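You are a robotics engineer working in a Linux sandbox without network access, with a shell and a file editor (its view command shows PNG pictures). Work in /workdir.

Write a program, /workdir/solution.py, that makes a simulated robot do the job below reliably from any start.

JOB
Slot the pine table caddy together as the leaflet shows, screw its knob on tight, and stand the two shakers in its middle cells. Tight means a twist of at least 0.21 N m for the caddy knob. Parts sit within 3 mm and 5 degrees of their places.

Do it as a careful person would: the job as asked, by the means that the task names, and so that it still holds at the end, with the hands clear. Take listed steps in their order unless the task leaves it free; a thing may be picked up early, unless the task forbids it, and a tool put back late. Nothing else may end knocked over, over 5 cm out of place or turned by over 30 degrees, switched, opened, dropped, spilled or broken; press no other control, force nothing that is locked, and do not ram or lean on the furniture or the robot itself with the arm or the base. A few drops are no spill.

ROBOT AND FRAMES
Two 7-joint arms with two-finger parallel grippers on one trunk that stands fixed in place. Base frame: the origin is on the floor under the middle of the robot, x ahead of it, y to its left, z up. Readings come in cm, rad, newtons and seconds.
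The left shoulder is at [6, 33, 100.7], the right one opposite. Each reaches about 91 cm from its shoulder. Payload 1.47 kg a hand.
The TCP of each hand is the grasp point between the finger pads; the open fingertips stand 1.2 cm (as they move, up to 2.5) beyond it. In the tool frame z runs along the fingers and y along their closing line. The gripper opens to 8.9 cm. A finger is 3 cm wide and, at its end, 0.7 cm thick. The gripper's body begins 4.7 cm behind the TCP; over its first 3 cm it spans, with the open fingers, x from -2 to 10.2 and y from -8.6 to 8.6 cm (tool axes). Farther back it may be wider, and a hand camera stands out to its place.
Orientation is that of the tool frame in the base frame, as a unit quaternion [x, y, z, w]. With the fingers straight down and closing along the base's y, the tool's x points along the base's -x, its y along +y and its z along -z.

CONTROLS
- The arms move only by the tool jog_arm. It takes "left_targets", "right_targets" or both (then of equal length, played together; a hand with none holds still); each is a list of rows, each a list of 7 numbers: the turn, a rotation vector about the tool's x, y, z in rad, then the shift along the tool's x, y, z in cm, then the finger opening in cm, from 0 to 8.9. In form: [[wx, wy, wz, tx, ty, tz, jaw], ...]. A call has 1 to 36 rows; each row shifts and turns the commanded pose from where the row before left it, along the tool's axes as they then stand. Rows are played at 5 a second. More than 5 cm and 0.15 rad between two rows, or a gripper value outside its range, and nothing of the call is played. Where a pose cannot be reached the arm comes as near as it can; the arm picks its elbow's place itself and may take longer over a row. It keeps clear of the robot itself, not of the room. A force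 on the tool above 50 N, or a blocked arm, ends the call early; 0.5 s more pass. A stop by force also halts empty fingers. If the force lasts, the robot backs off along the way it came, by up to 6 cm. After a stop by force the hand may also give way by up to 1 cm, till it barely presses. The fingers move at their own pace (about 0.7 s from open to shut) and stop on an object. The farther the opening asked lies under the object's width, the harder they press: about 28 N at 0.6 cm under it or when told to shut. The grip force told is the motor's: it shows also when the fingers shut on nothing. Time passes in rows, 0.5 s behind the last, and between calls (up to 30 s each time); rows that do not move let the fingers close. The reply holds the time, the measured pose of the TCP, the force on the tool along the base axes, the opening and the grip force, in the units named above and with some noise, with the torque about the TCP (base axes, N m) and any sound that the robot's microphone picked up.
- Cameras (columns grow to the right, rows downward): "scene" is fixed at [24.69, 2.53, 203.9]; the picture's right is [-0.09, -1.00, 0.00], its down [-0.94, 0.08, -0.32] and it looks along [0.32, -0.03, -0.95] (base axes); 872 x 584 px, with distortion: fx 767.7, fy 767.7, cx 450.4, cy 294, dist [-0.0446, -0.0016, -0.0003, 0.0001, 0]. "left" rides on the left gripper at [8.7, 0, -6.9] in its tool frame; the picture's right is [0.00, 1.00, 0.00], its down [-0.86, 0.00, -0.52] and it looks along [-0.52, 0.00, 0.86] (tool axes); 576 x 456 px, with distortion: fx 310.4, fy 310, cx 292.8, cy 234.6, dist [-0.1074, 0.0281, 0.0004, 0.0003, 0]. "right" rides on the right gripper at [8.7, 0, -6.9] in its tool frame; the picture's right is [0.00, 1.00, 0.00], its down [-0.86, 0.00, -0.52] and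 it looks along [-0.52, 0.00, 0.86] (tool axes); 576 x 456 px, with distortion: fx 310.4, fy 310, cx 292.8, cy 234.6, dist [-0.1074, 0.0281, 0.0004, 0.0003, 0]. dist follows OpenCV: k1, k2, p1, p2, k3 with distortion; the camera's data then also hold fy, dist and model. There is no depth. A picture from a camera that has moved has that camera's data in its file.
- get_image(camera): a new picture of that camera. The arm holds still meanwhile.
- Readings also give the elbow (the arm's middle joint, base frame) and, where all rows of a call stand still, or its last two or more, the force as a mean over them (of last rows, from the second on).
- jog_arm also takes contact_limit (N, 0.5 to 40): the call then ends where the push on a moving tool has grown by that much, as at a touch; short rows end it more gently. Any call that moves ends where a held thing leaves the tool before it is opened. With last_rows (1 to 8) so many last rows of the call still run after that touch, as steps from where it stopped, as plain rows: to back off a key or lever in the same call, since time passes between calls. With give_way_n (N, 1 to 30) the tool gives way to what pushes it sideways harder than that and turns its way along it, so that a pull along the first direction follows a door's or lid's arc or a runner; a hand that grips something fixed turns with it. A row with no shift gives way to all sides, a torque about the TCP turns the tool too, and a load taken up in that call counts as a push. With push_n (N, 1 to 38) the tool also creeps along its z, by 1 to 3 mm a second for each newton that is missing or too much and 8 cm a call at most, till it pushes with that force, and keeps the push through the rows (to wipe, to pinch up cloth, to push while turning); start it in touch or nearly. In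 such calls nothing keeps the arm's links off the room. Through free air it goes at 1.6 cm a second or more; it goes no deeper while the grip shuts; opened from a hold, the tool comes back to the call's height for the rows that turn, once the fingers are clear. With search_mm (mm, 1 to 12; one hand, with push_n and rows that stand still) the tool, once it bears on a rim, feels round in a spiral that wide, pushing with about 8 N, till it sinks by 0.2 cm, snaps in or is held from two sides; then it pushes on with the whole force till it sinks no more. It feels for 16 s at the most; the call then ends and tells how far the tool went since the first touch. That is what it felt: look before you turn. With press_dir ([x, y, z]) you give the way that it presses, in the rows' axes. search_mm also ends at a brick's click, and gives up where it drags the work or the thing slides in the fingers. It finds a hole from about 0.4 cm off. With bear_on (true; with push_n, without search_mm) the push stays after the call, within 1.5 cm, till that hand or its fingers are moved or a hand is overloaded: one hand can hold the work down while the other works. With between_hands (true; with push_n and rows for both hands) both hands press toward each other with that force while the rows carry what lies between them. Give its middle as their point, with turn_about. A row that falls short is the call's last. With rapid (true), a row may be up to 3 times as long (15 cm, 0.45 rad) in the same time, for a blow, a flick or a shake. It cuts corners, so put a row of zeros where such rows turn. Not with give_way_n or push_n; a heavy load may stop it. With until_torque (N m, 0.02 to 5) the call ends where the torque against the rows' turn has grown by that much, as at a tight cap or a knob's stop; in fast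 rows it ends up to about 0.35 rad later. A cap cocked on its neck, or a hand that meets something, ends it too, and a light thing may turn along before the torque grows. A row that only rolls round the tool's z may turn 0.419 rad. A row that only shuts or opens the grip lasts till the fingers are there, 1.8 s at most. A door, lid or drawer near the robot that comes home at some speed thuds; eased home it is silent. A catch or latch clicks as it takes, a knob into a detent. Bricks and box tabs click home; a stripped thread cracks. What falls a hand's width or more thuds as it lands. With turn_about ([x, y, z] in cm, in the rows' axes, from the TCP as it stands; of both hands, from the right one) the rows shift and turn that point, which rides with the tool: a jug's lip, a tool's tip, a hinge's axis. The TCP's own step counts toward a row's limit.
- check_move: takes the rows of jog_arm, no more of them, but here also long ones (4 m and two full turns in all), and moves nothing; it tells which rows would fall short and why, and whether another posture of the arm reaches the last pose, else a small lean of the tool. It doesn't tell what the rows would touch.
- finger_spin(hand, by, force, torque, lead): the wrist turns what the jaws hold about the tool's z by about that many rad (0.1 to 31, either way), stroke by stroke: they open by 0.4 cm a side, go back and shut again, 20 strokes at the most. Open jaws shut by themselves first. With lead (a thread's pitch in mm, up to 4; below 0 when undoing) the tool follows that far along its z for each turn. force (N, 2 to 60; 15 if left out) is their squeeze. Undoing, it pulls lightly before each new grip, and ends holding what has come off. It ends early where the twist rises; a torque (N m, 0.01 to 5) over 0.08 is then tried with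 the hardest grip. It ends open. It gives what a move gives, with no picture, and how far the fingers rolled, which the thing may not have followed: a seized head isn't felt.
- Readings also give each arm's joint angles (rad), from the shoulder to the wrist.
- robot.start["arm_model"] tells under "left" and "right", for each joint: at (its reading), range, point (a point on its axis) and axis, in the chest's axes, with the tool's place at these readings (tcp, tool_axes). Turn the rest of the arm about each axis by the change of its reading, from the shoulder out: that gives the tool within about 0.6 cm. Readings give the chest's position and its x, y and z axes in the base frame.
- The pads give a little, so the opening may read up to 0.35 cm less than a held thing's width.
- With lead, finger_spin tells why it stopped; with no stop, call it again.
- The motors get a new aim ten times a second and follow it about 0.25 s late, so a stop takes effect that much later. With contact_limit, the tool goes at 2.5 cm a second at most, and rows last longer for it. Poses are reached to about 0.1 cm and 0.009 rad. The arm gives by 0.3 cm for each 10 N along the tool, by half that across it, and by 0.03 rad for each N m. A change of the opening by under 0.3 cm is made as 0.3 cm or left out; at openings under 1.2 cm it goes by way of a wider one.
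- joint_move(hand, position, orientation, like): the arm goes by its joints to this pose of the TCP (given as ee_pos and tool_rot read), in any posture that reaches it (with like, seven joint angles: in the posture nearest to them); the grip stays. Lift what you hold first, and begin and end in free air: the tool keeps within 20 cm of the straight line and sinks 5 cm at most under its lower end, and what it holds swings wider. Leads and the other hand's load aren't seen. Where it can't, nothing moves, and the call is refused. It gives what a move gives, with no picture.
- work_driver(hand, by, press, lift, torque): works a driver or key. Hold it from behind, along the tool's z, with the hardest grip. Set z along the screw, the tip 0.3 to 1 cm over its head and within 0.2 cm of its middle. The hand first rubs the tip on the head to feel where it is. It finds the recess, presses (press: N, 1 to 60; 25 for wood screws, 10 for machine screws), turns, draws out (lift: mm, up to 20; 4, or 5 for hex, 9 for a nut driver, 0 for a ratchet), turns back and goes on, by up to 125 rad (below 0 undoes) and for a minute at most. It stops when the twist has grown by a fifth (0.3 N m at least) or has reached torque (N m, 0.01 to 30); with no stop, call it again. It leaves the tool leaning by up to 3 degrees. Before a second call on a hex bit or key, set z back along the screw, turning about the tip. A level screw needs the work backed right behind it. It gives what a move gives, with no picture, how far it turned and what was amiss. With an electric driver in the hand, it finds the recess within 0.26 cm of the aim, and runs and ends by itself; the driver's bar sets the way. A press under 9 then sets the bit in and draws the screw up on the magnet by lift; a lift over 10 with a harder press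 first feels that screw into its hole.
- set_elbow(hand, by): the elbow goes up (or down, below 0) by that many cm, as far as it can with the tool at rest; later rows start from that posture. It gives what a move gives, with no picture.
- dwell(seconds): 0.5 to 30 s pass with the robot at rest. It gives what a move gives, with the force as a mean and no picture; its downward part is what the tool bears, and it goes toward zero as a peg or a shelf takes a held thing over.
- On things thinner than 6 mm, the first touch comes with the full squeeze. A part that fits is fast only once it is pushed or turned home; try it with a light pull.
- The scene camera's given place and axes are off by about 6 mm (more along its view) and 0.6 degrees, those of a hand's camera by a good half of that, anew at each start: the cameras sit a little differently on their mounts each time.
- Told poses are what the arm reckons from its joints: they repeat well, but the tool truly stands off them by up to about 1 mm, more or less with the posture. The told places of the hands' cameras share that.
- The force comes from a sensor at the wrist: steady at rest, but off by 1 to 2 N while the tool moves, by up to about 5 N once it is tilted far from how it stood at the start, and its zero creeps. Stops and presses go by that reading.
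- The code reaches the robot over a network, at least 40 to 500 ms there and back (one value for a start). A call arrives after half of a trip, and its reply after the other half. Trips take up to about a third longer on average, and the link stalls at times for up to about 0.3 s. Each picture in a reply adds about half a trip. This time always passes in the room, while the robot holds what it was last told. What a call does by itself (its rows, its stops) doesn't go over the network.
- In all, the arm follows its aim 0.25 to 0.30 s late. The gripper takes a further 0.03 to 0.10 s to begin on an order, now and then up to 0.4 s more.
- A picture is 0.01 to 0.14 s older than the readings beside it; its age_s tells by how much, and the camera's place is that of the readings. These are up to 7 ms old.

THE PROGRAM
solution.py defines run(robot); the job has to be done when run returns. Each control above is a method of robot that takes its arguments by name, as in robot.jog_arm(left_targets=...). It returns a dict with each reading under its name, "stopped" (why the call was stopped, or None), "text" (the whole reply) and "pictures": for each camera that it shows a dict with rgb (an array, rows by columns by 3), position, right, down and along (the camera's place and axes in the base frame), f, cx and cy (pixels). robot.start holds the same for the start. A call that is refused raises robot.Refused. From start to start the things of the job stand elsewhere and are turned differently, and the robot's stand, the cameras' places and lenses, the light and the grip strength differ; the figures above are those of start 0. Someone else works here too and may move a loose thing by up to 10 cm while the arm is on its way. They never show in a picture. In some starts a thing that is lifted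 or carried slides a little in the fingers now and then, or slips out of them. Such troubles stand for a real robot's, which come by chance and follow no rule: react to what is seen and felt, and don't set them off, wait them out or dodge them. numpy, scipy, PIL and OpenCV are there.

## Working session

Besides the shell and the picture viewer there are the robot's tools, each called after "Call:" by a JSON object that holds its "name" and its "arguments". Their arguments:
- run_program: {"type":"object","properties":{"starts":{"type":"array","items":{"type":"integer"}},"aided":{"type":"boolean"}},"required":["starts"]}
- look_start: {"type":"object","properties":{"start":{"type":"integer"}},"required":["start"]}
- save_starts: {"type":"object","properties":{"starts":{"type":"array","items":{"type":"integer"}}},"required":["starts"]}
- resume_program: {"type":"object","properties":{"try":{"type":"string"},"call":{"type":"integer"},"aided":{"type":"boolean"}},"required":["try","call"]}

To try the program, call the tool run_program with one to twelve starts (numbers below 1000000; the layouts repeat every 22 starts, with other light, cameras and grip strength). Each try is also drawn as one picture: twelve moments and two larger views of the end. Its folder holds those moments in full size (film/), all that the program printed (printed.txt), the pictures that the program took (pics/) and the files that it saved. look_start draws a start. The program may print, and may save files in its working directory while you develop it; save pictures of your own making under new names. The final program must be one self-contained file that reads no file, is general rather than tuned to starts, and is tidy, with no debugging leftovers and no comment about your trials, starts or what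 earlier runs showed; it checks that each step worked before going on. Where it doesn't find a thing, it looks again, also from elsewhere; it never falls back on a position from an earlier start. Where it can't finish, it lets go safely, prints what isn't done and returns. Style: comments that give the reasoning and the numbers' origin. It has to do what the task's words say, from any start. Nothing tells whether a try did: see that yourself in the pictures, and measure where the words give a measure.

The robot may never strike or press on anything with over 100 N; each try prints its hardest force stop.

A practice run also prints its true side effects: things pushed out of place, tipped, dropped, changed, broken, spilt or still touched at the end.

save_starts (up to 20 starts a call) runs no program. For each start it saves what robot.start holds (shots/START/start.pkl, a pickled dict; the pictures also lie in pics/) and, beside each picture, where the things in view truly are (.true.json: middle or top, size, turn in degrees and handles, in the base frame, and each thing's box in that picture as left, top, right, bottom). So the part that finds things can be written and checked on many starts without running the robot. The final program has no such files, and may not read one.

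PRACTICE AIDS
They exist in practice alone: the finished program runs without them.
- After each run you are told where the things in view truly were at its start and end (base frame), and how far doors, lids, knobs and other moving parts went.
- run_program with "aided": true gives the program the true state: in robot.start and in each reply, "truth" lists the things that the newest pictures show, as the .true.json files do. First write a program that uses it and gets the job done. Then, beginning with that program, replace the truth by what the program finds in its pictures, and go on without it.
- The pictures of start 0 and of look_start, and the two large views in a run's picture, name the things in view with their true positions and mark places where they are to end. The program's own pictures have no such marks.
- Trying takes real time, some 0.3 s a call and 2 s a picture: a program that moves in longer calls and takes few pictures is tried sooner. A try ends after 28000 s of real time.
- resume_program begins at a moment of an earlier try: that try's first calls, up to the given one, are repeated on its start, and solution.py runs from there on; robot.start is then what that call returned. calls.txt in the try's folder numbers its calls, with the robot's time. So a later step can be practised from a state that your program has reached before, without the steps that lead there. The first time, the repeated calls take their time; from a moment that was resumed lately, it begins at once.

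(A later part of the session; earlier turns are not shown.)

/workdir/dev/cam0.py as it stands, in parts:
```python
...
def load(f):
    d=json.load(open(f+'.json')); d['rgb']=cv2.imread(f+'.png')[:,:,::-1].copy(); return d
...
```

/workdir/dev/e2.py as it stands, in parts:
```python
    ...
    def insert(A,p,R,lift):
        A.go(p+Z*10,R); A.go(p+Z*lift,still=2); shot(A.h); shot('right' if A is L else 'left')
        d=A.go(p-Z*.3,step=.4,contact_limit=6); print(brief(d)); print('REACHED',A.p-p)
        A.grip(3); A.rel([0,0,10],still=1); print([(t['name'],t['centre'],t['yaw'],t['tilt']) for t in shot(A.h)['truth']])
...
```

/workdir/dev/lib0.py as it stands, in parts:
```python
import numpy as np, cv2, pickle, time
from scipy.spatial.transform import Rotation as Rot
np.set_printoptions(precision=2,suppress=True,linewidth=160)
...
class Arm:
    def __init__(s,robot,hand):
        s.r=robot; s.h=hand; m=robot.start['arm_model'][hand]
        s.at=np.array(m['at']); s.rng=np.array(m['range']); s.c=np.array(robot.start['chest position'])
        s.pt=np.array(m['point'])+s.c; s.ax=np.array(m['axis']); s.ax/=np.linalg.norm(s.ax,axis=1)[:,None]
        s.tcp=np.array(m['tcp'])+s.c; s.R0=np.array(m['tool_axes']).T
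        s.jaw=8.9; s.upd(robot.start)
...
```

```bash
cd /workdir
cat runs/005_start*/printed.txt | head; cat > dev/data.py <<'E'
import pickle,cv2,glob,numpy as np
def log(run):
    L=pickle.load(open(f'/workdir/runs/{run}/log.pkl','rb'))
    for v in L: v['rgb']=cv2.imdecode(v['rgb'],1)
    return L
def mont(ims,cols,f='/tmp/a.png',sc=1):
    ims=[cv2.resize(np.ascontiguousarray(i),None,fx=sc,fy=sc,interpolation=cv2.INTER_AREA if sc<1 else cv2.INTER_CUBIC) for i in ims]
    while len(ims)%cols: ims.append(ims[0]*0)
    cv2.imwrite(f,np.vstack([np.hstack(ims[i:i+cols]) for i in range(0,len(ims),cols)])[:,:,::-1])
E
python3 - <<'E'
import sys; sys.path.insert(0,'dev')
from data import *
L=log('005_start1'); print([v['tag'] for v in L], L[0]['keys'])
M=log('005_start21'); N=log('005_start11')
mont([L[i]['rgb'] for i in (0,1,2,4,10,11,12,13)]+[M[1]['rgb'],M[11]['rgb'],N[11]['rgb'],N[15]['rgb']],4,sc=.8)
E
```

```text
['survey', 'survey', 'cal', 'cal', 'cal', 'cal', 'cal', 'cal', 'cal', 'cal', 'caddy knob', 'caddy knob', 'pepper shaker', 'pepper shaker', 'salt shaker', 'salt shaker'] ['stopped', 'text', 'taken', 'truth', 'pictures']
```

View /tmp/a.png

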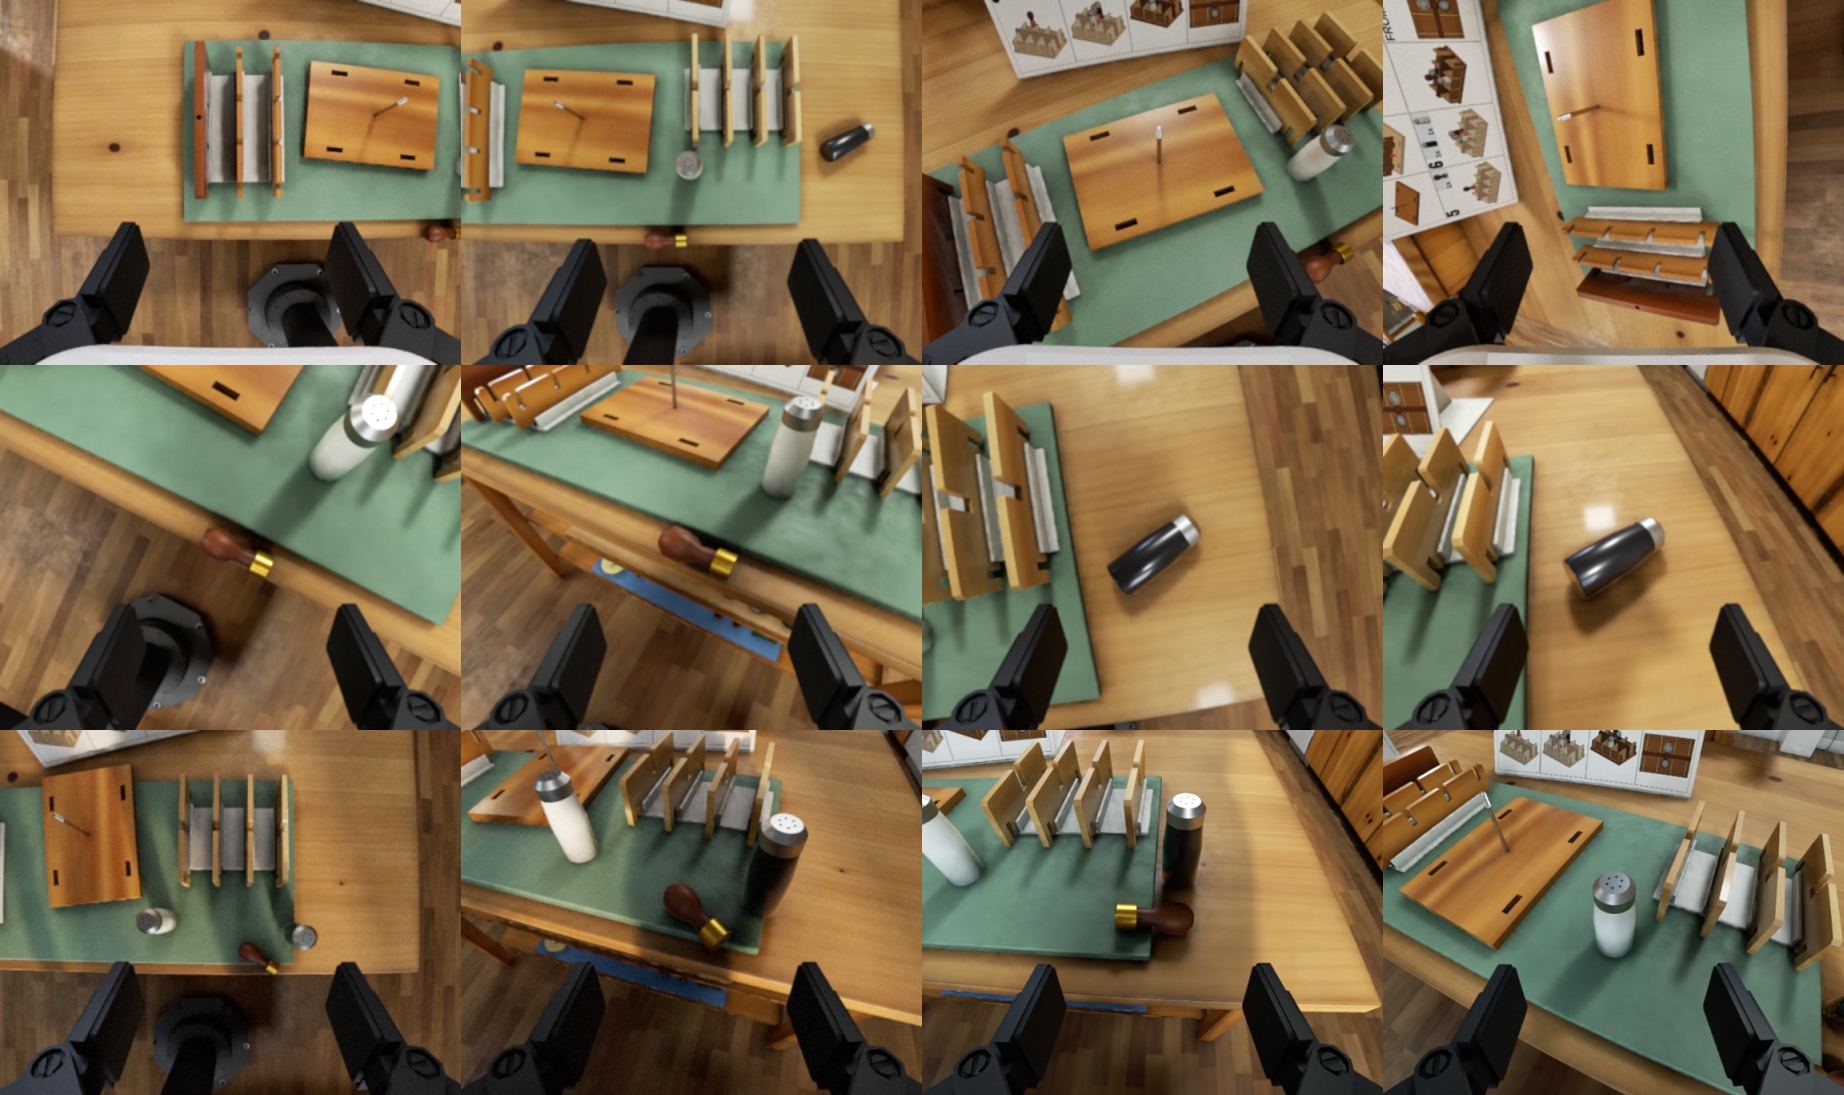

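```bash
mkdir -p /workdir/src; cd /workdir
cat > src/10_geometry.py <<'E'
import itertools

import cv2
import numpy as np
from scipy.spatial.transform import Rotation

EX, EY, EZ = np.eye(3)
DEG = np.pi / 180


class Trouble(Exception):
    """A step did not work out; the text says what was seen or felt."""


# ---------------------------------------------------------------- poses

def vec(*v):
    return np.array(v, float)


def unit(v):
    return v / np.maximum(np.linalg.norm(v, axis=-1, keepdims=True), 1e-12)


def rot(w):
    """Rotation matrix of a rotation vector."""
    return cv2.Rodrigues(np.array(w, float))[0]


def rotvec(R):
    return Rotation.from_matrix(R).as_rotvec()


def spin(yaw):
    return rot(EZ * yaw)


def wrap(angle, period=2 * np.pi):
    return (angle + period / 2) % period - period / 2


def heading(v):
    return np.arctan2(v[1], v[0])


def angle_between(a, b):
    return np.arctan2(np.linalg.norm(np.cross(a, b)), np.dot(a, b))


def swing(a, b):
    """The smallest rotation that takes direction a to direction b."""
    return rot(unit(np.cross(a, b)) * angle_between(a, b))


def tool_axes(yaw, tilt=0.0):
    """Fingers down, camera toward `yaw`, then the fingers swung by `tilt` toward `yaw`."""
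    return spin(yaw) @ rot(-EY * tilt) @ np.diag([1.0, -1.0, -1.0])


class Frame:
    """A rigid pose, given in its parent's axes (the base frame if it has none)."""

    def __init__(self, t=(0, 0, 0), R=np.eye(3), parent=None):
        self.t, self.R, self.parent = np.array(t, float), np.array(R, float), parent

    def __matmul__(self, other):
        return Frame(self.t + self.R @ other.t, self.R @ other.R)

    def inverse(self):
        return Frame(-self.R.T @ self.t, self.R.T)

    def world(self):
        return self.parent.world() @ self if self.parent else Frame(self.t, self.R)

    def chain(self):
        return [self] + (self.parent.chain() if self.parent else [])

    def put(self, pose, parent=None):
        """Take the given base-frame pose, and from now on ride with `parent`."""
        own = parent.world().inverse() @ pose if parent else pose
        self.t, self.R, self.parent = own.t.copy(), own.R.copy(), parent

    def nudge(self, d):
        """Shift by d[:3] and turn by d[3:], both in the frame's own axes."""
        self.t, self.R = self.t + self.R @ d[:3], self.R @ rot(d[3:])

    def moved(self, d):
        return Frame(self.t + d, self.R)

    def offset_from(self, other):
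        return np.r_[other.R.T @ (self.t - other.t), rotvec(other.R.T @ self.R)]

    def out(self, p):
        return np.asarray(p) @ self.R.T + self.t

    def into(self, p):
        return (np.asarray(p) - self.t) @ self.R


# ---------------------------------------------------------------- shapes

def rectangle(x0, x1, y0, y1):
    return [(x0, y0), (x1, y0), (x1, y1), (x0, y1)]


def circle(radius, x=0.0, y=0.0, n=24):
    return [(x + radius * np.cos(a), y + radius * np.sin(a))
            for a in np.arange(n) * 2 * np.pi / n]


def along_line(a, b, spacing, trim=0.0):
    """Evenly spread points from a to b, kept `trim` from the ends, and their direction."""
    length = np.linalg.norm(b - a)
    n = max(1, int(round((length - 2 * trim) / spacing)))
    s = (np.arange(n) + 0.5) / n * max(length - 2 * trim, 0) + min(trim, length / 2)
    d = (b - a) / length
    return a + s[:, None] * d, np.tile(d, (n, 1))


class Prism:
    """An outline drawn out from `lo` to `hi` along one axis.

    `pieces` are convex outlines that together fill it; they give the solid. `holes` are
    outlines cut into the `hi` face.
    """

    def __init__(self, outline, axis, lo, hi, pieces=None, holes=()):
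        self.axis, self.others = axis, [i for i in range(3) if i != axis]
        lines = []
        for loop, levels in [(outline, (lo, hi))] + [(h, (hi,)) for h in holes]:
            for a, b in zip(loop, loop[1:] + loop[:1]):
                lines += [(self._point(a, w), self._point(b, w)) for w in levels]
                if len(levels) == 2:
                    lines.append((self._point(a, lo), self._point(a, hi)))
        # Short edges get closer samples: notches alone fix a board along its length.
        samples = [along_line(a, b, 0.2 if np.linalg.norm(b - a) < 3.5 else 0.5, 0.12)
                   for a, b in lines]
        self.points, self.tangents = (np.vstack(s) for s in zip(*samples))
        self.solids = [self._planes(np.array(p, float), lo, hi) for p in pieces or [outline]]
        corners = np.array([self._point(p, w) for p in outline for w in (lo, hi)])
        self.low, self.high = corners.min(0), corners.max(0)

    def _point(self, p, w):
        return np.insert(np.array(p, float), self.axis, w)

    def _planes(self, loop, lo, hi):
        side = np.roll(loop, -1, 0) - loop
        normal = unit(side[:, ::-1] * [1, -1])
        normal *= np.sign(((loop - loop.mean(0)) * normal).sum(1))[:, None]
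        up = np.eye(3)[self.axis]
        return (np.vstack([np.insert(normal, self.axis, 0, axis=1), up, -up]),
                np.r_[(normal * loop).sum(1), hi, -lo])

    def edges(self, eye):
        return self.points, self.tangents

    def hides(self, eye, points):
        """Whether the solid lies between the eye and each point."""
        hidden = np.zeros(len(points), bool)
        for normals, offsets in self.solids:
            # The solid is shrunk by 0.15 mm so that it doesn't hide its own edges.
            room = offsets - 0.015 - normals @ eye
            rate = (points - eye) @ normals.T
            s = room / np.where(np.abs(rate) < 1e-9, 1e-9, rate)
            enter = np.where(rate <= -1e-9, s, 0).max(1)
            leave = np.where(rate > -1e-9, s, 1).min(1)
            hidden |= enter < leave
        return hidden

    def distance(self, points):
        """Distance to the bounding box, below zero inside."""
        d = np.maximum(self.low - points, points - self.high)
        return np.linalg.norm(np.maximum(d, 0), axis=-1) + np.minimum(d.max(-1), 0)


def block(x0, x1, y0, y1, z0, z1):
    return Prism(rectangle(x0, x1, y0, y1), 2, z0, z1)


class Turned:
    """A body of revolution about z: (height, radius) pairs, and rings that show as edges."""

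    def __init__(self, profile, rings=()):
        self.h, self.r = np.array(profile, float).T
        self.rings = rings
        self.low = vec(-self.r.max(), -self.r.max(), self.h[0])
        self.high = vec(self.r.max(), self.r.max(), self.h[-1])

    def radius(self, h):
        return np.interp(h, self.h, self.r)

    def edges(self, eye):
        points, tangents = [np.zeros((0, 3))], [np.zeros((0, 3))]
        for h, r in self.rings:
            ring = np.array(circle(1, n=max(10, int(r * 28))))
            points.append(np.c_[r * ring, np.full(len(ring), h)])
            tangents.append(np.c_[-ring[:, 1], ring[:, 0], np.zeros(len(ring))])
        # The outline is where the line of sight grazes the surface.
        h = np.arange(self.h[0] + 0.1, self.h[-1], 0.2)
        r, slope = self.radius(h), (self.radius(h + 0.04) - self.radius(h - 0.04)) / 0.08
        c = (r + slope * (eye[2] - h)) / max(np.hypot(*eye[:2]), 1e-6)
        h, r, slope, c = (v[np.abs(c) < 0.95] for v in (h, r, slope, c))
        for side in (1, -1):
            a = heading(eye) + side * np.arccos(c)
            p = np.c_[r * np.cos(a), r * np.sin(a), h]
            points.append(p)
            tangents.append(unit(np.cross(np.c_[np.cos(a), np.sin(a), -slope], p - eye)))
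        return np.vstack(points), np.vstack(tangents)

    def hides(self, eye, points):
        # Test each ray where it is nearest to the axis, and in slices along the axis.
        d = points - eye
        levels = np.linspace(self.h[0] + 0.05, self.h[-1] - 0.05, 24)
        nearest = -(d[:, :2] @ eye[:2]) / np.maximum((d[:, :2] ** 2).sum(1), 1e-9)
        s = np.c_[nearest, (levels - eye[2]) / np.where(np.abs(d[:, 2:]) < 1e-6, 1e-6, d[:, 2:])]
        p = eye + np.clip(s, 0, 1)[..., None] * d[:, None]
        return (self.distance(p) < -0.04).any(1)

    def distance(self, points):
        h = points[..., 2]
        side = np.hypot(points[..., 0], points[..., 1]) - self.radius(h)
        end = np.maximum(self.h[0] - h, h - self.h[-1])
        return (np.hypot(np.maximum(side, 0), np.maximum(end, 0))
                + np.minimum(np.maximum(side, end), 0))


class Body(Frame):
    """A thing in the room: its shapes and where it is believed to be."""

    def __init__(self, name, shapes, t=(0, 0, 0), R=np.eye(3), parent=None):
        super().__init__(t, R, parent)
        self.name, self.shapes = name, shapes
        self.low = np.min([s.low for s in shapes], 0)
        self.high = np.max([s.high for s in shapes], 0)

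    def hides(self, eye, points):
        pose = self.world()
        eye, points = pose.into(eye), pose.into(points)
        # Only rays that pass through the bounding box need the exact test.
        d = points - eye
        d = np.where(np.abs(d) < 1e-9, 1e-9, d)
        a, b = (self.low - eye) / d, (self.high - eye) / d
        near = np.maximum(np.minimum(a, b).max(1), 0) < np.minimum(np.maximum(a, b).min(1), 1)
        hidden = np.zeros(len(points), bool)
        if near.any():
            hidden[near] = np.any([s.hides(eye, points[near]) for s in self.shapes], 0)
        return hidden

    def distance(self, points):
        points = self.world().into(points)
        return np.min([s.distance(points) for s in self.shapes], 0)
E
cat > src/20_parts.py <<'E'


# ---------------------------------------------------------------- the kit, measured (cm)

FLOOR_THICK, POST_TOP = 1.4, 10.1
RAIL_AT = 6.8                       # side rails' distance from the floor's long axis
CROSS_AT = (-10.2, -3.4, 3.4, 10.2)  # cross boards' places along that axis
NOTCH, CHAMFER, TAB = 0.95, 0.25, 1.0
MAT_THICK = 1.2
SHAKER_HEIGHT, KNOB_HEIGHT = 9.6, 7.2


def comb(length, notches, width, edge, root, corner):
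    """The convex teeth of one notched edge of a board, from height `root` to `edge`."""
    way = np.sign(edge - root)
    ends = [-length / 2] + [x + s * width / 2 for x in notches for s in (-1, 1)] + [length / 2]
    teeth = []
    for a, b in zip(ends[::2], ends[1::2]):
        ca, cb = (corner if abs(x) == length / 2 else CHAMFER for x in (a, b))
        tooth = [(a, root), (a, edge - way * ca), (a + ca, edge),
                 (b - cb, edge), (b, edge - way * cb), (b, root)]
        teeth.append(list(dict.fromkeys(tooth)))
    return teeth


def board_shape(length, thick, lower, upper):
    """A board on edge (x along it, z up) from the teeth of its lower and upper edges."""
    bottom, top = sum(lower, []), sum(upper, [])
    z0, z1 = bottom[0][1], top[0][1]
    if bottom[0][0] > -length / 2:
        bottom = [(-length / 2, z0)] + bottom + [(length / 2, z0)]
    else:
        bottom = bottom[1:-1]
    web = [rectangle(-length / 2, length / 2, z0 - 0.1, z1 + 0.1)]
    deep = [[(x, z + 0.1 * way * (z == root)) for x, z in tooth]
            for teeth, way, root in ((lower, 1, z0), (upper, -1, z1)) for tooth in teeth]
    web = [rectangle(-length / 2, length / 2, z0, z1)]
    return Prism(bottom + top[-2:0:-1], 1, -thick / 2, thick / 2, web + deep)


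def tab(x):
    return [(x + dx, z) for dx, z in [(-1.45, TAB), (-1.45, CHAMFER), (CHAMFER - 1.45, 0),
                                      (1.45 - CHAMFER, 0), (1.45, CHAMFER), (1.45, TAB)]]


# Each part's origin is the middle of its underside.
SIDE_RAIL = [board_shape(24, 0.8, [tab(-6.8), tab(6.8)],
                         comb(24, CROSS_AT, NOTCH, 5.6, 3.3, 0.45))]
CROSS_BOARD = [board_shape(17, 0.8, comb(17, (-RAIL_AT, RAIL_AT), NOTCH, 0, 2.3, 0),
                           comb(17, (0,), 1.55, 6.0, 3.0, 0.45))]
MIDDLE_RAIL = [board_shape(24, 1.4, comb(24, CROSS_AT, NOTCH, 0, 3.0, 0),
                           comb(24, (), 0, 7.2, 5.0, 0.45)),
               Turned([(7.1, 0.0), (7.2, 0.0)], [(7.2, 0.4)])]
FLOOR = [Prism(rectangle(-12, 12, -8.5, 8.5), 2, 0, FLOOR_THICK,
               holes=[rectangle(x - 1.525, x + 1.525, y - NOTCH / 2, y + NOTCH / 2)
                      for x in (-6.8, 6.8) for y in (-RAIL_AT, RAIL_AT)]),
         Turned([(FLOOR_THICK, 0.3), (POST_TOP, 0.3)])]
MAT = [block(-16.5, 16.5, -36, 36, -MAT_THICK, 0)]    # origin in its top
SHAKER = [Turned([(0, 1.8), (0.3, 2.0), (7.0, 2.0), (8.2, 1.75), (9.2, 1.75), (9.6, 1.2)],
                 [(0, 1.8), (9.6, 1.2), (9.2, 1.75)])]
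KNOB = [Turned([(0, 1.05), (1.6, 1.05), (1.61, 0.8), (3, 0.8), (5.6, 1.55), (7.2, 0.8)],
               [(0, 1.05), (1.6, 1.05)])]
E
cat > src/30_vision.py <<'E'


# ---------------------------------------------------------------- pictures

def sample(image, uv):
    """The image's values at sub-pixel places."""
    flat = uv.reshape(-1, 2).astype(np.float32)
    grid = np.pad(flat, ((0, -len(flat) % 256 + 256), (0, 0))).reshape(-1, 256, 2)
    values = cv2.remap(image, grid, None, cv2.INTER_LINEAR, borderMode=cv2.BORDER_REPLICATE)
    return values.reshape(-1, *image.shape[2:])[:len(flat)].reshape(uv.shape[:-1] + image.shape[2:])


class View:
    """A picture with its camera: told pose, then the mount's error, then the arm's."""

    def __init__(self, picture, mount=None, blockers=()):
        self.rgb = np.asarray(picture["rgb"]).astype(np.float32)
        self.size = vec(self.rgb.shape[1], self.rgb.shape[0])
        self.focal = vec(picture["f"], picture.get("fy", picture["f"]))
        self.centre = vec(picture["cx"], picture["cy"])
        self.dist = np.array(picture.get("dist", np.zeros(5)), float)
        u, _, v = np.linalg.svd(np.array([picture[k] for k in ("right", "down", "along")]).T)
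        self.told = Frame(picture["position"], u @ v)
        self.mount, self.slack = mount or Frame(), Frame()
        self.blockers = list(blockers)
        smooth = cv2.GaussianBlur(self.rgb, (0, 0), 0.7)
        self.gx = cv2.Sobel(smooth, cv2.CV_32F, 1, 0, scale=1 / 8)
        self.gy = cv2.Sobel(smooth, cv2.CV_32F, 0, 1, scale=1 / 8)
        self.light = cv2.GaussianBlur(self.rgb.max(2), (0, 0), 4) + 30

    def camera(self):
        return self.told @ self.mount @ self.slack

    def project(self, points):
        p = self.camera().into(points)
        z = np.maximum(p[..., 2], 1e-3)
        x, y = np.clip(p[..., 0] / z, -2, 2), np.clip(p[..., 1] / z, -2, 2)
        k1, k2, p1, p2, k3 = self.dist
        r = x * x + y * y
        g = 1 + r * (k1 + r * (k2 + r * k3))
        return np.stack([x * g + 2 * p1 * x * y + p2 * (r + 2 * x * x),
                         y * g + p1 * (r + 2 * y * y) + 2 * p2 * x * y], -1) * self.focal + self.centre

    def shows(self, points, bodies=(), border=4):
        """Whether each point is in the picture and hidden by no body and no hand."""
        uv = self.project(points)
        seen = ((uv > border) & (uv < self.size - 1 - border)).all(-1)
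        seen &= self.camera().into(points)[:, 2] > 2
        for body in [*self.blockers, *bodies]:
            if seen.any():
                seen[seen] = ~body.hides(self.camera().t, points[seen])
        return seen


# ---------------------------------------------------------------- fitting edges

class Edges:
    """The visible edge points of some bodies in one view, and the picture across them."""

    def __init__(self, view, bodies, others, span):
        self.view, self.bodies = view, bodies
        eye = view.camera().t
        own, owner, points, tangents = [], [], [], []
        for i, body in enumerate(bodies):
            pose = body.world()
            for shape in body.shapes:
                p, t = shape.edges(pose.into(eye))
                own.append(p)
                owner.append(np.full(len(p), i))
                points.append(pose.out(p))
                tangents.append(t @ pose.R.T)
        own, owner, points, tangents = map(np.concatenate, (own, owner, points, tangents))
        uv = view.project(points)
        way = (view.project(points + 0.01 * tangents) - uv) / 0.01
        scale = view.focal[0] / np.linalg.norm(points - eye, axis=1)
        keep = np.linalg.norm(way, axis=1) > 0.3 * scale     # not seen end on
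        keep[keep] = view.shows(points[keep], list(dict.fromkeys([*bodies, *others])))
        keep[keep] = self._alone(uv[keep], unit(way[keep]), scale[keep])
        self.own, self.owner, self.uv = own[keep], owner[keep], uv[keep]
        way = unit(way[keep])
        self.normal = way[:, ::-1] * [1, -1]
        self.steps = np.arange(-span, span + 0.1, 0.5)
        self._scan(way)

    @staticmethod
    def _alone(uv, way, scale):
        """Parallel edges 0.6 to 2.5 px apart blur into one and would bias the fit."""
        alone = np.ones(len(uv), bool)
        if len(uv):
            i, j = cKDTree(uv).query_pairs(0.25 * min(scale.max(), 30) + 2.5, output_type="ndarray").T
            d = uv[j] - uv[i]
            across = np.abs(d[:, 0] * way[i, 1] - d[:, 1] * way[i, 0])
            clash = ((np.abs((way[i] * way[j]).sum(1)) > 0.97) & (across > 0.6) & (across < 2.5)
                     & (np.abs((d * way[i]).sum(1)) < 0.26 * scale[i]))
            alone[i[clash]] = alone[j[clash]] = False
        return alone

    def _scan(self, way):
        view, n = self.view, self.normal
        line = self.uv[:, None] + self.steps[:, None] * n[:, None]
        gx, gy = (sum(sample(g, line + s * way[:, None]) for s in (-1, 1)) / 2
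                  for g in (view.gx, view.gy))
        across = np.linalg.norm(gx * n[:, None, :1] + gy * n[:, None, 1:], axis=2)
        along = np.linalg.norm(gx * way[:, None, :1] + gy * way[:, None, 1:], axis=2)
        contrast = np.maximum(across - along, 0) / sample(view.light, line)
        # Saturating, so a faint edge of wood on wood counts nearly as much as a bright one.
        self.strength = contrast ** 2 / (contrast ** 2 + 0.03 ** 2)
        a, b, c = across[:, :-2], across[:, 1:-1], across[:, 2:]
        self.peak_strength = np.where((b > a) & (b >= c), self.strength[:, 1:-1], 0)
        self.peak_at = self.steps[1:-1] + 0.25 * np.clip((a - c) / np.minimum(a - 2 * b + c, -1e-6), -1, 1)

    def points(self):
        points = np.zeros_like(self.own)
        for i, body in enumerate(self.bodies):
            points[self.owner == i] = body.world().out(self.own[self.owner == i])
        return points

    def shift(self, points):
        """How far each edge point has moved across its edge since the scan (px)."""
        return ((self.view.project(points) - self.uv) * self.normal).sum(1)

    def slopes(self, frames):
        """The shifts, and their derivatives by a nudge of each frame (6 columns a frame)."""
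        view, points = self.view, self.points()
        shift = self.shift(points)
        g = np.stack([(self.shift(points + 0.01 * e) - shift) / 0.01 for e in np.eye(3)], 1)
        J = np.zeros((len(points), 6 * len(frames)))
        for k, frame in enumerate(frames):
            if frame is view.slack or frame is view.mount:
                pose, moves = view.camera(), -np.ones(len(points))
            else:
                riders = [i for i, b in enumerate(self.bodies) if frame in b.chain()]
                pose, moves = frame.world(), np.isin(self.owner, riders)
            if moves.any():
                J[:, 6 * k:6 * k + 6] = moves[:, None] * np.c_[g @ pose.R, np.cross(points - pose.t, g) @ pose.R]
        return shift, J

    def match(self, shift, blur):
        """Each point's soft match among the peaks near it: its miss (px) and its weight."""
        miss = self.peak_at - shift[:, None]
        w = self.peak_strength * np.exp(-0.5 * (miss / blur) ** 2)
        total = w.sum(1)
        return (w * miss).sum(1) / (total + 1e-9), total / (total + 0.25)

    def agreement(self):
        """Each point's edge strength where the model puts it, from 0 to 1."""
        miss = self.peak_at - self.shift(self.points())[:, None]
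        return (self.peak_strength * np.exp(-0.5 * (miss / 1.0) ** 2)).max(1, initial=0)


def sweep(views, bodies, others, frame, ranges, span=16):
    """Try a grid of nudges of one frame and keep the best; ranges: {axis: (half width, step)}."""
    axes = list(ranges)
    grids = [np.arange(-round(w / s), round(w / s) + 1) * s for w, s in ranges.values()]
    tries = np.array(list(itertools.product(*grids)))
    score = np.zeros(len(tries))
    for view in views:
        edges = Edges(view, bodies, others, span)
        shift, J = edges.slopes([frame])
        used = np.flatnonzero(np.abs(J).sum(1) > 0)
        if not len(used):
            continue
        used = used[::1 + len(used) // 500]
        ridge = cv2.GaussianBlur(edges.peak_strength[used].astype(np.float32), (13, 1), 2.0)
        ridge = np.pad(ridge, ((0, 0), (1, 1)))
        at = (shift[used] + tries @ J[used][:, axes].T - edges.steps[0]) * 2
        at = np.clip(np.rint(at), 0, ridge.shape[1] - 1).astype(int)
        score += ridge[np.arange(len(used)), at].sum(1)
    d = np.zeros(6)
    d[axes] = tries[np.argmax(score - 1e-6 * np.abs(tries).sum(1))]
    frame.nudge(d)


def fit(views, bodies, others, free, blurs=(2.5, 1.5, 0.8), expected=None):
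    """Adjust frames till the bodies' edges lie on the pictures' edges.

    free: {frame: six standard deviations (cm, rad) of its place and turn; 0 holds it}. A frame
    is drawn toward `expected[frame]`, else toward where it stood; a camera's error toward none.
    Returns {body: (mean agreement, number of points seen)}.
    """
    frames = list(free)
    sigma = np.concatenate([free[f] for f in frames] or [[]])
    active = sigma > 0
    cameras = [f for v in views for f in (v.mount, v.slack)]
    homes = [Frame() if f in cameras else Frame(f.t, f.R) for f in frames]
    homes = [(expected or {}).get(f, h) for f, h in zip(frames, homes)]
    for blur in blurs:
        scans = [Edges(v, bodies, others, 2.5 * blur + 2) for v in views]
        for _ in range(4 if frames else 0):
            off = np.concatenate([f.offset_from(h) for f, h in zip(frames, homes)])
            A, b = np.diag(sigma[active] ** -2.0), -off[active] / sigma[active] ** 2
            for edges in scans:
                shift, J = edges.slopes(frames)
                miss, w = edges.match(shift, blur)
                # Neighbouring points share their errors, so each counts as good to about 1 px.
                J = J[:, active]
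                A, b = A + J.T @ (w[:, None] * J), b + J.T @ (w * miss)
            step = np.zeros(len(sigma))
            step[active] = np.linalg.solve(A, b)
            for frame, d in zip(frames, step.reshape(-1, 6)):
                frame.nudge(d)
    owner = np.concatenate([e.owner for e in scans])
    agree = np.concatenate([e.agreement() for e in scans])
    return {body: (agree[owner == i].sum() / max(1, (owner == i).sum()), int((owner == i).sum()))
            for i, body in enumerate(bodies)}
E
sed -i 's/^from scipy.spatial.transform import Rotation/from scipy.spatial import cKDTree\nfrom scipy.spatial.transform import Rotation/' src/10_geometry.py
python3 - <<'E'
import re
s=open('/workdir/src/20_parts.py').read()
s=s.replace("    web = [rectangle(-length / 2, length / 2, z0 - 0.1, z1 + 0.1)]\n","")
open('/workdir/src/20_parts.py','w').write(s)
E
cat >> src/20_parts.py <<'E'


def gripper_shapes(gap):
    """A hand in its tool frame, a little too large, with its fingers `gap` apart."""
    tip = 2.5 - 1.3 * (gap / 8.9) ** 2      # the linkage draws the tips back as it opens
    shapes = [block(-3.9, 3.9, -4.5, 4.5, -21, -6.0)]
    for s in (1, -1):
        def side(outline, half_width):
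            return Prism([(s * (gap / 2 + y), z) for y, z in outline], 0, -half_width, half_width)
        shapes += [side(rectangle(0, 0.9, tip - 4.3, tip + 0.1), 1.6),
                   side([(0, tip - 2.6), (1.6, tip - 2.6), (5.6 - gap / 2.6, -7), (-gap / 4, -7)], 1.5)]
    return shapes
E
cat > dev/vis.py <<'E'
import glob,sys,time
sys.path.insert(0,'/workdir/dev')
for f in sorted(glob.glob('/workdir/src/*.py')): exec(compile(open(f).read(),f,'exec'))
from data import *
np.set_printoptions(precision=3,suppress=True,linewidth=160)
def mkview(v,mount):
    b=Body('hand',gripper_shapes(v['gap']),v['p'],v['R']); V=View(v,mount,[b]); V.d=v; return V
def overlay(V,bodies,others=(),sc=2,crop=None):
    im=cv2.resize(V.rgb.astype('u1'),None,fx=sc,fy=sc,interpolation=cv2.INTER_CUBIC)
    e=Edges(V,bodies,others,4); a=e.agreement()
    for (u,v),x in zip(e.uv,a):
        cv2.circle(im,(int(((u+.5)*sc-.5)*16),int(((v+.5)*sc-.5)*16)),14,(0,0,255) if x>.4 else (255,0,255),-1,cv2.LINE_AA,4)
    if crop is not None:
        c=(V.project(np.array(crop[0],float))*sc).astype(int); w=crop[1]; im=np.pad(im,((w,w),(w,w),(0,0)))[max(c[1],0):max(c[1],0)+2*w,max(c[0],0):max(c[0],0)+2*w]
    return im
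SH={'caddy floor':FLOOR,'side rail':SIDE_RAIL,'cross board':CROSS_BOARD,'middle rail':MIDDLE_RAIL,'green cutting board':MAT,'salt shaker':SHAKER,'pepper shaker':SHAKER}
def truth_bodies(ts):
    B=[];seen=set()
    for t in ts:
        k=(t['name'],tuple(np.round(t['centre'],0)))
        if t['name'] not in SH or k in seen or t['tilt']>5 or any(b.name==t['name'] and np.linalg.norm(b.t[:2]-t['centre'][:2])<1 for b in B): continue
        seen.add(k); g=t['name'].startswith('green')
        B.append(Body(t['name'],SH[t['name']],[*t['centre'][:2],t['foot_top_z'][1 if g else 0]],spin((t['yaw']+90*g)*DEG)))
    return B
E
cat > dev/t1.py <<'E'
exec(open('/workdir/dev/vis.py').read())
def calib(run,verbose=True):
    L=log(run); mounts={'left':Frame(),'right':Frame()}
    Vs=[mkview(v,mounts[v['hand']]) for v in L]
    B=truth_bodies(sum([v['truth'] for v in L],[])); T=[Frame(b.t,b.R) for b in B]
    use=[b for b in B if 'shaker' not in b.name]
    t=time.time()
    for V in Vs:
        sweep([V],use,B,V.slack,{3:(.05,.004),4:(.05,.004)},20)
        q=fit([V],use,B,{V.slack:vec(1,1,1,.03,.03,.03)},(3,1.5))
    free={m:vec(.5,.5,.5,.01,.01,.01) for m in mounts.values()}
    free.update({V.slack:vec(.06,.06,.06,.0015,.0015,.0015) for V in Vs})
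    free.update({b:vec(.5,.5,.3,0,0,.03) for b in use})
    q=fit(Vs,use,B,free,(1.5,.8))
    if verbose:
        print(run,'%.1fs'%(time.time()-t))
        for h,m in mounts.items(): print(h,m.t,rotvec(m.R)/DEG)
        print('slack rms',np.sqrt(np.mean([V.slack.offset_from(Frame())**2 for V in Vs],0))/[1,1,1,DEG,DEG,DEG])
        for b,t0 in zip(B,T):
            if b in use: print('  ',b.name,b.t-t0.t,'%.2f'%(b.offset_from(t0)[5]/DEG),'%.2f %d'%q[b])
    return Vs,B
if __name__=='__main__':
    Vs,B=calib('005_start9')
    calib('005_start1')
    mont([overlay(Vs[i],B,sc=1.5) for i in (2,4,6,11)],2)
E
python3 dev/t1.py
```

```text
005_start9 6.7s
left [-0.33  -0.062 -0.83 ] [ 0.132  0.043 -0.039]
right [-0.029 -0.373  0.08 ] [0.047 0.374 0.213]
slack rms [0.066 0.065 0.099 0.092 0.163 0.088]
   caddy floor [-0.097 -0.058  0.069] -0.38 0.79 5595
   side rail [-0.029  0.043  0.088] -0.41 0.58 2454
   side rail [-0.069  0.016  0.086] -0.45 0.51 3168
   cross board [-0.112  0.026  0.074] -0.40 0.66 2658
   cross board [-0.142  0.028  0.081] -0.36 0.66 1969
   cross board [-0.076  0.022  0.075] -0.37 0.69 1574
   cross board [-0.107  0.015  0.073] -0.40 0.64 1262
   middle rail [0.007 0.044 0.067] -0.39 0.62 1763
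   green cutting board [-0.099 -0.001 -0.09 ] -0.42 0.77 2890
005_start1 6.5s
left [ 0.061  0.385 -0.391] [-0.423 -0.641  0.025]
right [-0.057 -0.224  0.07 ] [-0.135 -0.064  0.043]
slack rms [0.027 0.022 0.03  0.032 0.043 0.033]
   caddy floor [0.063 0.074 0.015] 0.23 0.79 5145
   side rail [0.038 0.075 0.014] 0.55 0.59 1935
   side rail [-0.011  0.075  0.01 ] 0.51 0.54 2828
   cross board [ 0.047 -0.017  0.033] 0.48 0.64 1559
   cross board [ 0.106 -0.028 -0.001] 0.57 0.61 1765
   cross board [ 0.062 -0.045  0.004] 0.53 0.64 2028
   cross board [ 0.114 -0.046  0.008] 0.52 0.63 1549
   middle rail [-0.018  0.062  0.012] 0.49 0.59 1284
   green cutting board [ 0.099  0.063 -0.137] 0.53 0.85 2788
```

View /tmp/a.png

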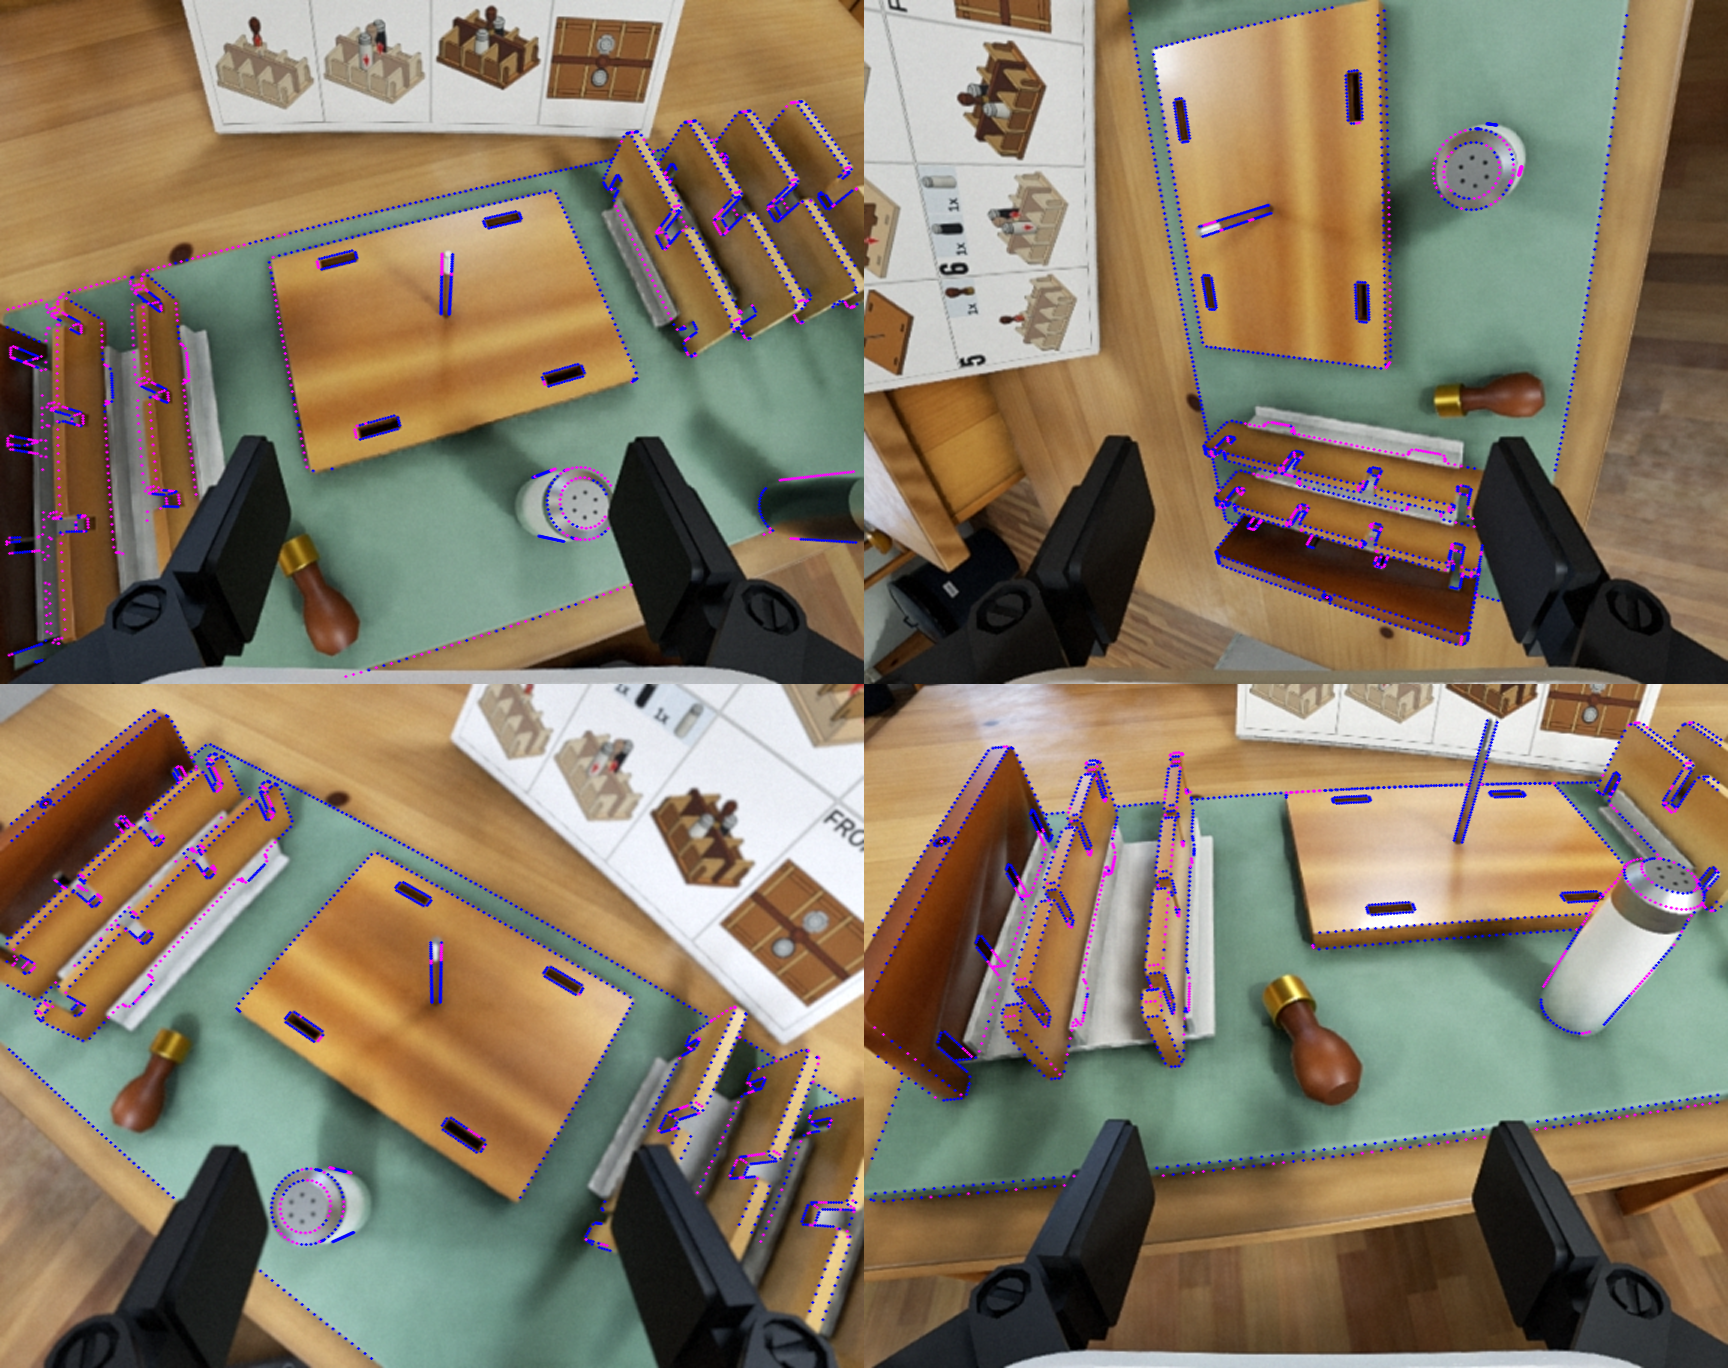

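```bash
cd /workdir
cat > dev/t1.py <<'E'
exec(open('/workdir/dev/vis.py').read())
def calib(run,verbose=True):
    L=log(run); mounts={'left':Frame(),'right':Frame()}
    Vs=[mkview(v,mounts[v['hand']]) for v in L]
    B=truth_bodies(sum([v['truth'] for v in L],[])); T=[Frame(b.t,b.R) for b in B]
    use=[b for b in B if 'shaker' not in b.name]
    t=time.time()
    for V in Vs:
        sweep([V],use,B,V.slack,{2:(1.2,.3),3:(.05,.005),4:(.05,.005)},24)
        q=fit([V],use,B,{V.slack:vec(1,1,1,.03,.03,.03)},(3,1.5))
    free={m:vec(.5,.5,.5,.01,.01,.01) for m in mounts.values()}
    free.update({V.slack:vec(.06,.06,.06,.0015,.0015,.0015) for V in Vs})
    free.update({b:vec(.5,.5,.3,0,0,.03) for b in use})
    q=fit(Vs,use,B,free,(1.5,))
    for V in Vs: V.slack.put(Frame())
    q=fit(Vs,use,B,free,(2,1.2,.8))
    if verbose:
        print(run,'%.1fs'%(time.time()-t),*[(h,m.t,rotvec(m.R)/DEG) for h,m in mounts.items()])
        print('  slack rms',np.sqrt(np.mean([V.slack.offset_from(Frame())**2 for V in Vs],0))/[1,1,1,DEG,DEG,DEG],'floor',(B[0].t-T[0].t),'mean',np.mean([b.t-t0.t for b,t0 in zip(B,T) if 'rail' in b.name or 'cross' in b.name],0))
    return Vs,B
def rectify(V,F,ur,vr,s):
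    a=np.arange(ur[0],ur[1],1/s); b=np.arange(vr[1],vr[0],-1/s); A,Bv=np.meshgrid(a,b)
    uv=V.project(F.out(np.stack([A,Bv,0*A],-1))).astype('f4'); im=cv2.remap(V.rgb.astype('u1'),uv[...,0],uv[...,1],cv2.INTER_CUBIC)
    for x in range(int(np.ceil(ur[0])),int(ur[1])+1):
        X=int(round((x-ur[0])*s)); cv2.putText(im,str(x),(X-5,12),0,.4,(0,255,255),1)
        for y in range(int(np.ceil(vr[0])),int(vr[1])+1):
            Y=int(round((vr[1]-y)*s)); cv2.drawMarker(im,(X,Y),(255,0,255),0,5)
            if x==int(np.ceil(ur[0])): cv2.putText(im,str(y),(2,Y+4),0,.4,(0,255,255),1)
    return im
def facing(V,c,axis):
    n=V.camera().t-c; n=unit(n-axis*(n@axis)); return Frame(c,np.array([axis,np.cross(n,axis),n]).T)
if __name__=='__main__':
    R={}
    for s in (0,1,2,5,9,11,17,18,21): R[s]=calib(f'005_start{s}')
    pickle.dump({s:([(V.mount.t,V.mount.R,V.slack.t,V.slack.R) for V in r[0]],[(b.name,b.t,b.R) for b in r[1]]) for s,r in R.items()},open('/workdir/dev/cal005.pkl','wb'))
E
python3 dev/t1.py
cat > dev/t2.py <<'E'
__name__='x'; exec(open('/workdir/dev/t1.py').read())
CAL=pickle.load(open('/workdir/dev/cal005.pkl','rb'))
def loadcal(s):
    Vs=[mkview(v,Frame(c[0],c[1])) for v,c in zip(log(f'005_start{s}'),CAL[s][0])]
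    for V,c in zip(Vs,CAL[s][0]): V.slack.put(Frame(c[2],c[3]))
    return Vs,[Body(n,SH[n],t,R) for n,t,R in CAL[s][1]]
E
python3 - <<'E'
exec(open('/workdir/dev/t2.py').read())
Vs,B=loadcal(9)
c=vec(58.2,26,76.1); a=-unit(vec(1,0.0,.07))
ims=[rectify(Vs[10],facing(Vs[10],c,a),(-5.5,5.5),(-3,3),70)]
c=vec(59.2,10.2,74.7)
ims.append(rectify(Vs[15],facing(Vs[15],c,EZ),(-.5,10.5),(-3,3),70))
Vs,B=loadcal(1)
ims.append(rectify(Vs[12],Frame(vec(68.2,-43,75.4),spin(-62*DEG)),(-5.5,5.5),(-3,3),70))
ims.append(rectify(Vs[11],facing(Vs[11],vec(50.6,-10.6,74.9),unit(vec(0,1,.05))),(-5.5,5.5),(-3,3),70))
mont(ims,2)
E
```

```text
005_start0 6.0s ('left', array([0.145, 0.079, 0.356]), array([ 0.136, -0.216, -0.08 ])) ('right', array([-0.089, -0.186, -0.219]), array([ 0.213, -0.307, -0.359]))
  slack rms [0.032 0.022 0.038 0.04  0.064 0.038] floor [-0.035  0.069  0.035] mean [0.    0.023 0.038]
005_start1 5.3s ('left', array([ 0.055,  0.384, -0.392]), array([-0.424, -0.633,  0.025])) ('right', array([-0.058, -0.225,  0.07 ]), array([-0.136, -0.065,  0.04 ]))
  slack rms [0.027 0.022 0.03  0.033 0.041 0.031] floor [0.064 0.075 0.015] mean [0.049 0.014 0.012]
005_start2 5.8s ('left', array([0.271, 0.046, 0.733]), array([ 0.111,  0.476, -0.406])) ('right', array([ 0.057, -0.194,  0.241]), array([-0.462,  0.064, -0.499]))
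  slack rms [0.039 0.035 0.033 0.034 0.05  0.035] floor [0.005 0.02  0.093] mean [ 0.063 -0.016  0.088]
005_start5 5.7s ('left', array([0.196, 0.032, 0.303]), array([0.118, 0.042, 0.081])) ('right', array([-0.052,  0.072,  0.034]), array([ 0.146,  0.062, -0.194]))
  slack rms [0.049 0.029 0.029 0.021 0.029 0.025] floor [0.002 0.004 0.03 ] mean [0.036 0.004 0.028]
005_start9 6.5s ('left', array([-0.273, -0.04 , -0.856]), array([ 0.1  , -0.102, -0.148])) ('right', array([-0.039, -0.376,  0.128]), array([0.057, 0.381, 0.117]))
  slack rms [0.033 0.03  0.027 0.02  0.037 0.033] floor [-0.113 -0.015  0.01 ] mean [-0.092  0.058  0.011]
005_start11 6.0s ('left', array([0.103, 0.026, 0.202]), array([-0.131, -0.365,  0.147])) ('right', array([ 0.08 , -0.032, -0.268]), array([0.048, 0.348, 0.326]))
  slack rms [0.032 0.04  0.043 0.044 0.058 0.04 ] floor [0.056 0.005 0.017] mean [ 0.053 -0.002  0.013]
005_start17 5.4s ('left', array([ 0.362, -0.206, -0.136]), array([ 0.318,  0.009, -0.101])) ('right', array([ 0.285,  0.139, -0.334]), array([0.165, 0.2  , 0.088]))
  slack rms [0.047 0.033 0.031 0.048 0.049 0.025] floor [0.005 0.028 0.078] mean [-0.024  0.084  0.076]
005_start18 5.5s ('left', array([ 0.227,  0.003, -0.118]), array([0.289, 0.273, 0.041])) ('right', array([0.147, 0.537, 0.792]), array([-0.009,  0.112, -0.16 ]))
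  slack rms [0.025 0.021 0.027 0.033 0.045 0.044] floor [ 0.045 -0.021  0.038] mean [ 0.017 -0.004  0.039]
005_start21 5.0s ('left', array([0.306, 0.161, 0.135]), array([-0.07 , -0.34 , -0.151])) ('right', array([-0.034,  0.159,  0.017]), array([ 0.156,  0.012, -0.15 ]))
  slack rms [0.026 0.044 0.05  0.047 0.047 0.053] floor [ 0.107 -0.009  0.198] mean [ 0.111 -0.016  0.177]
```

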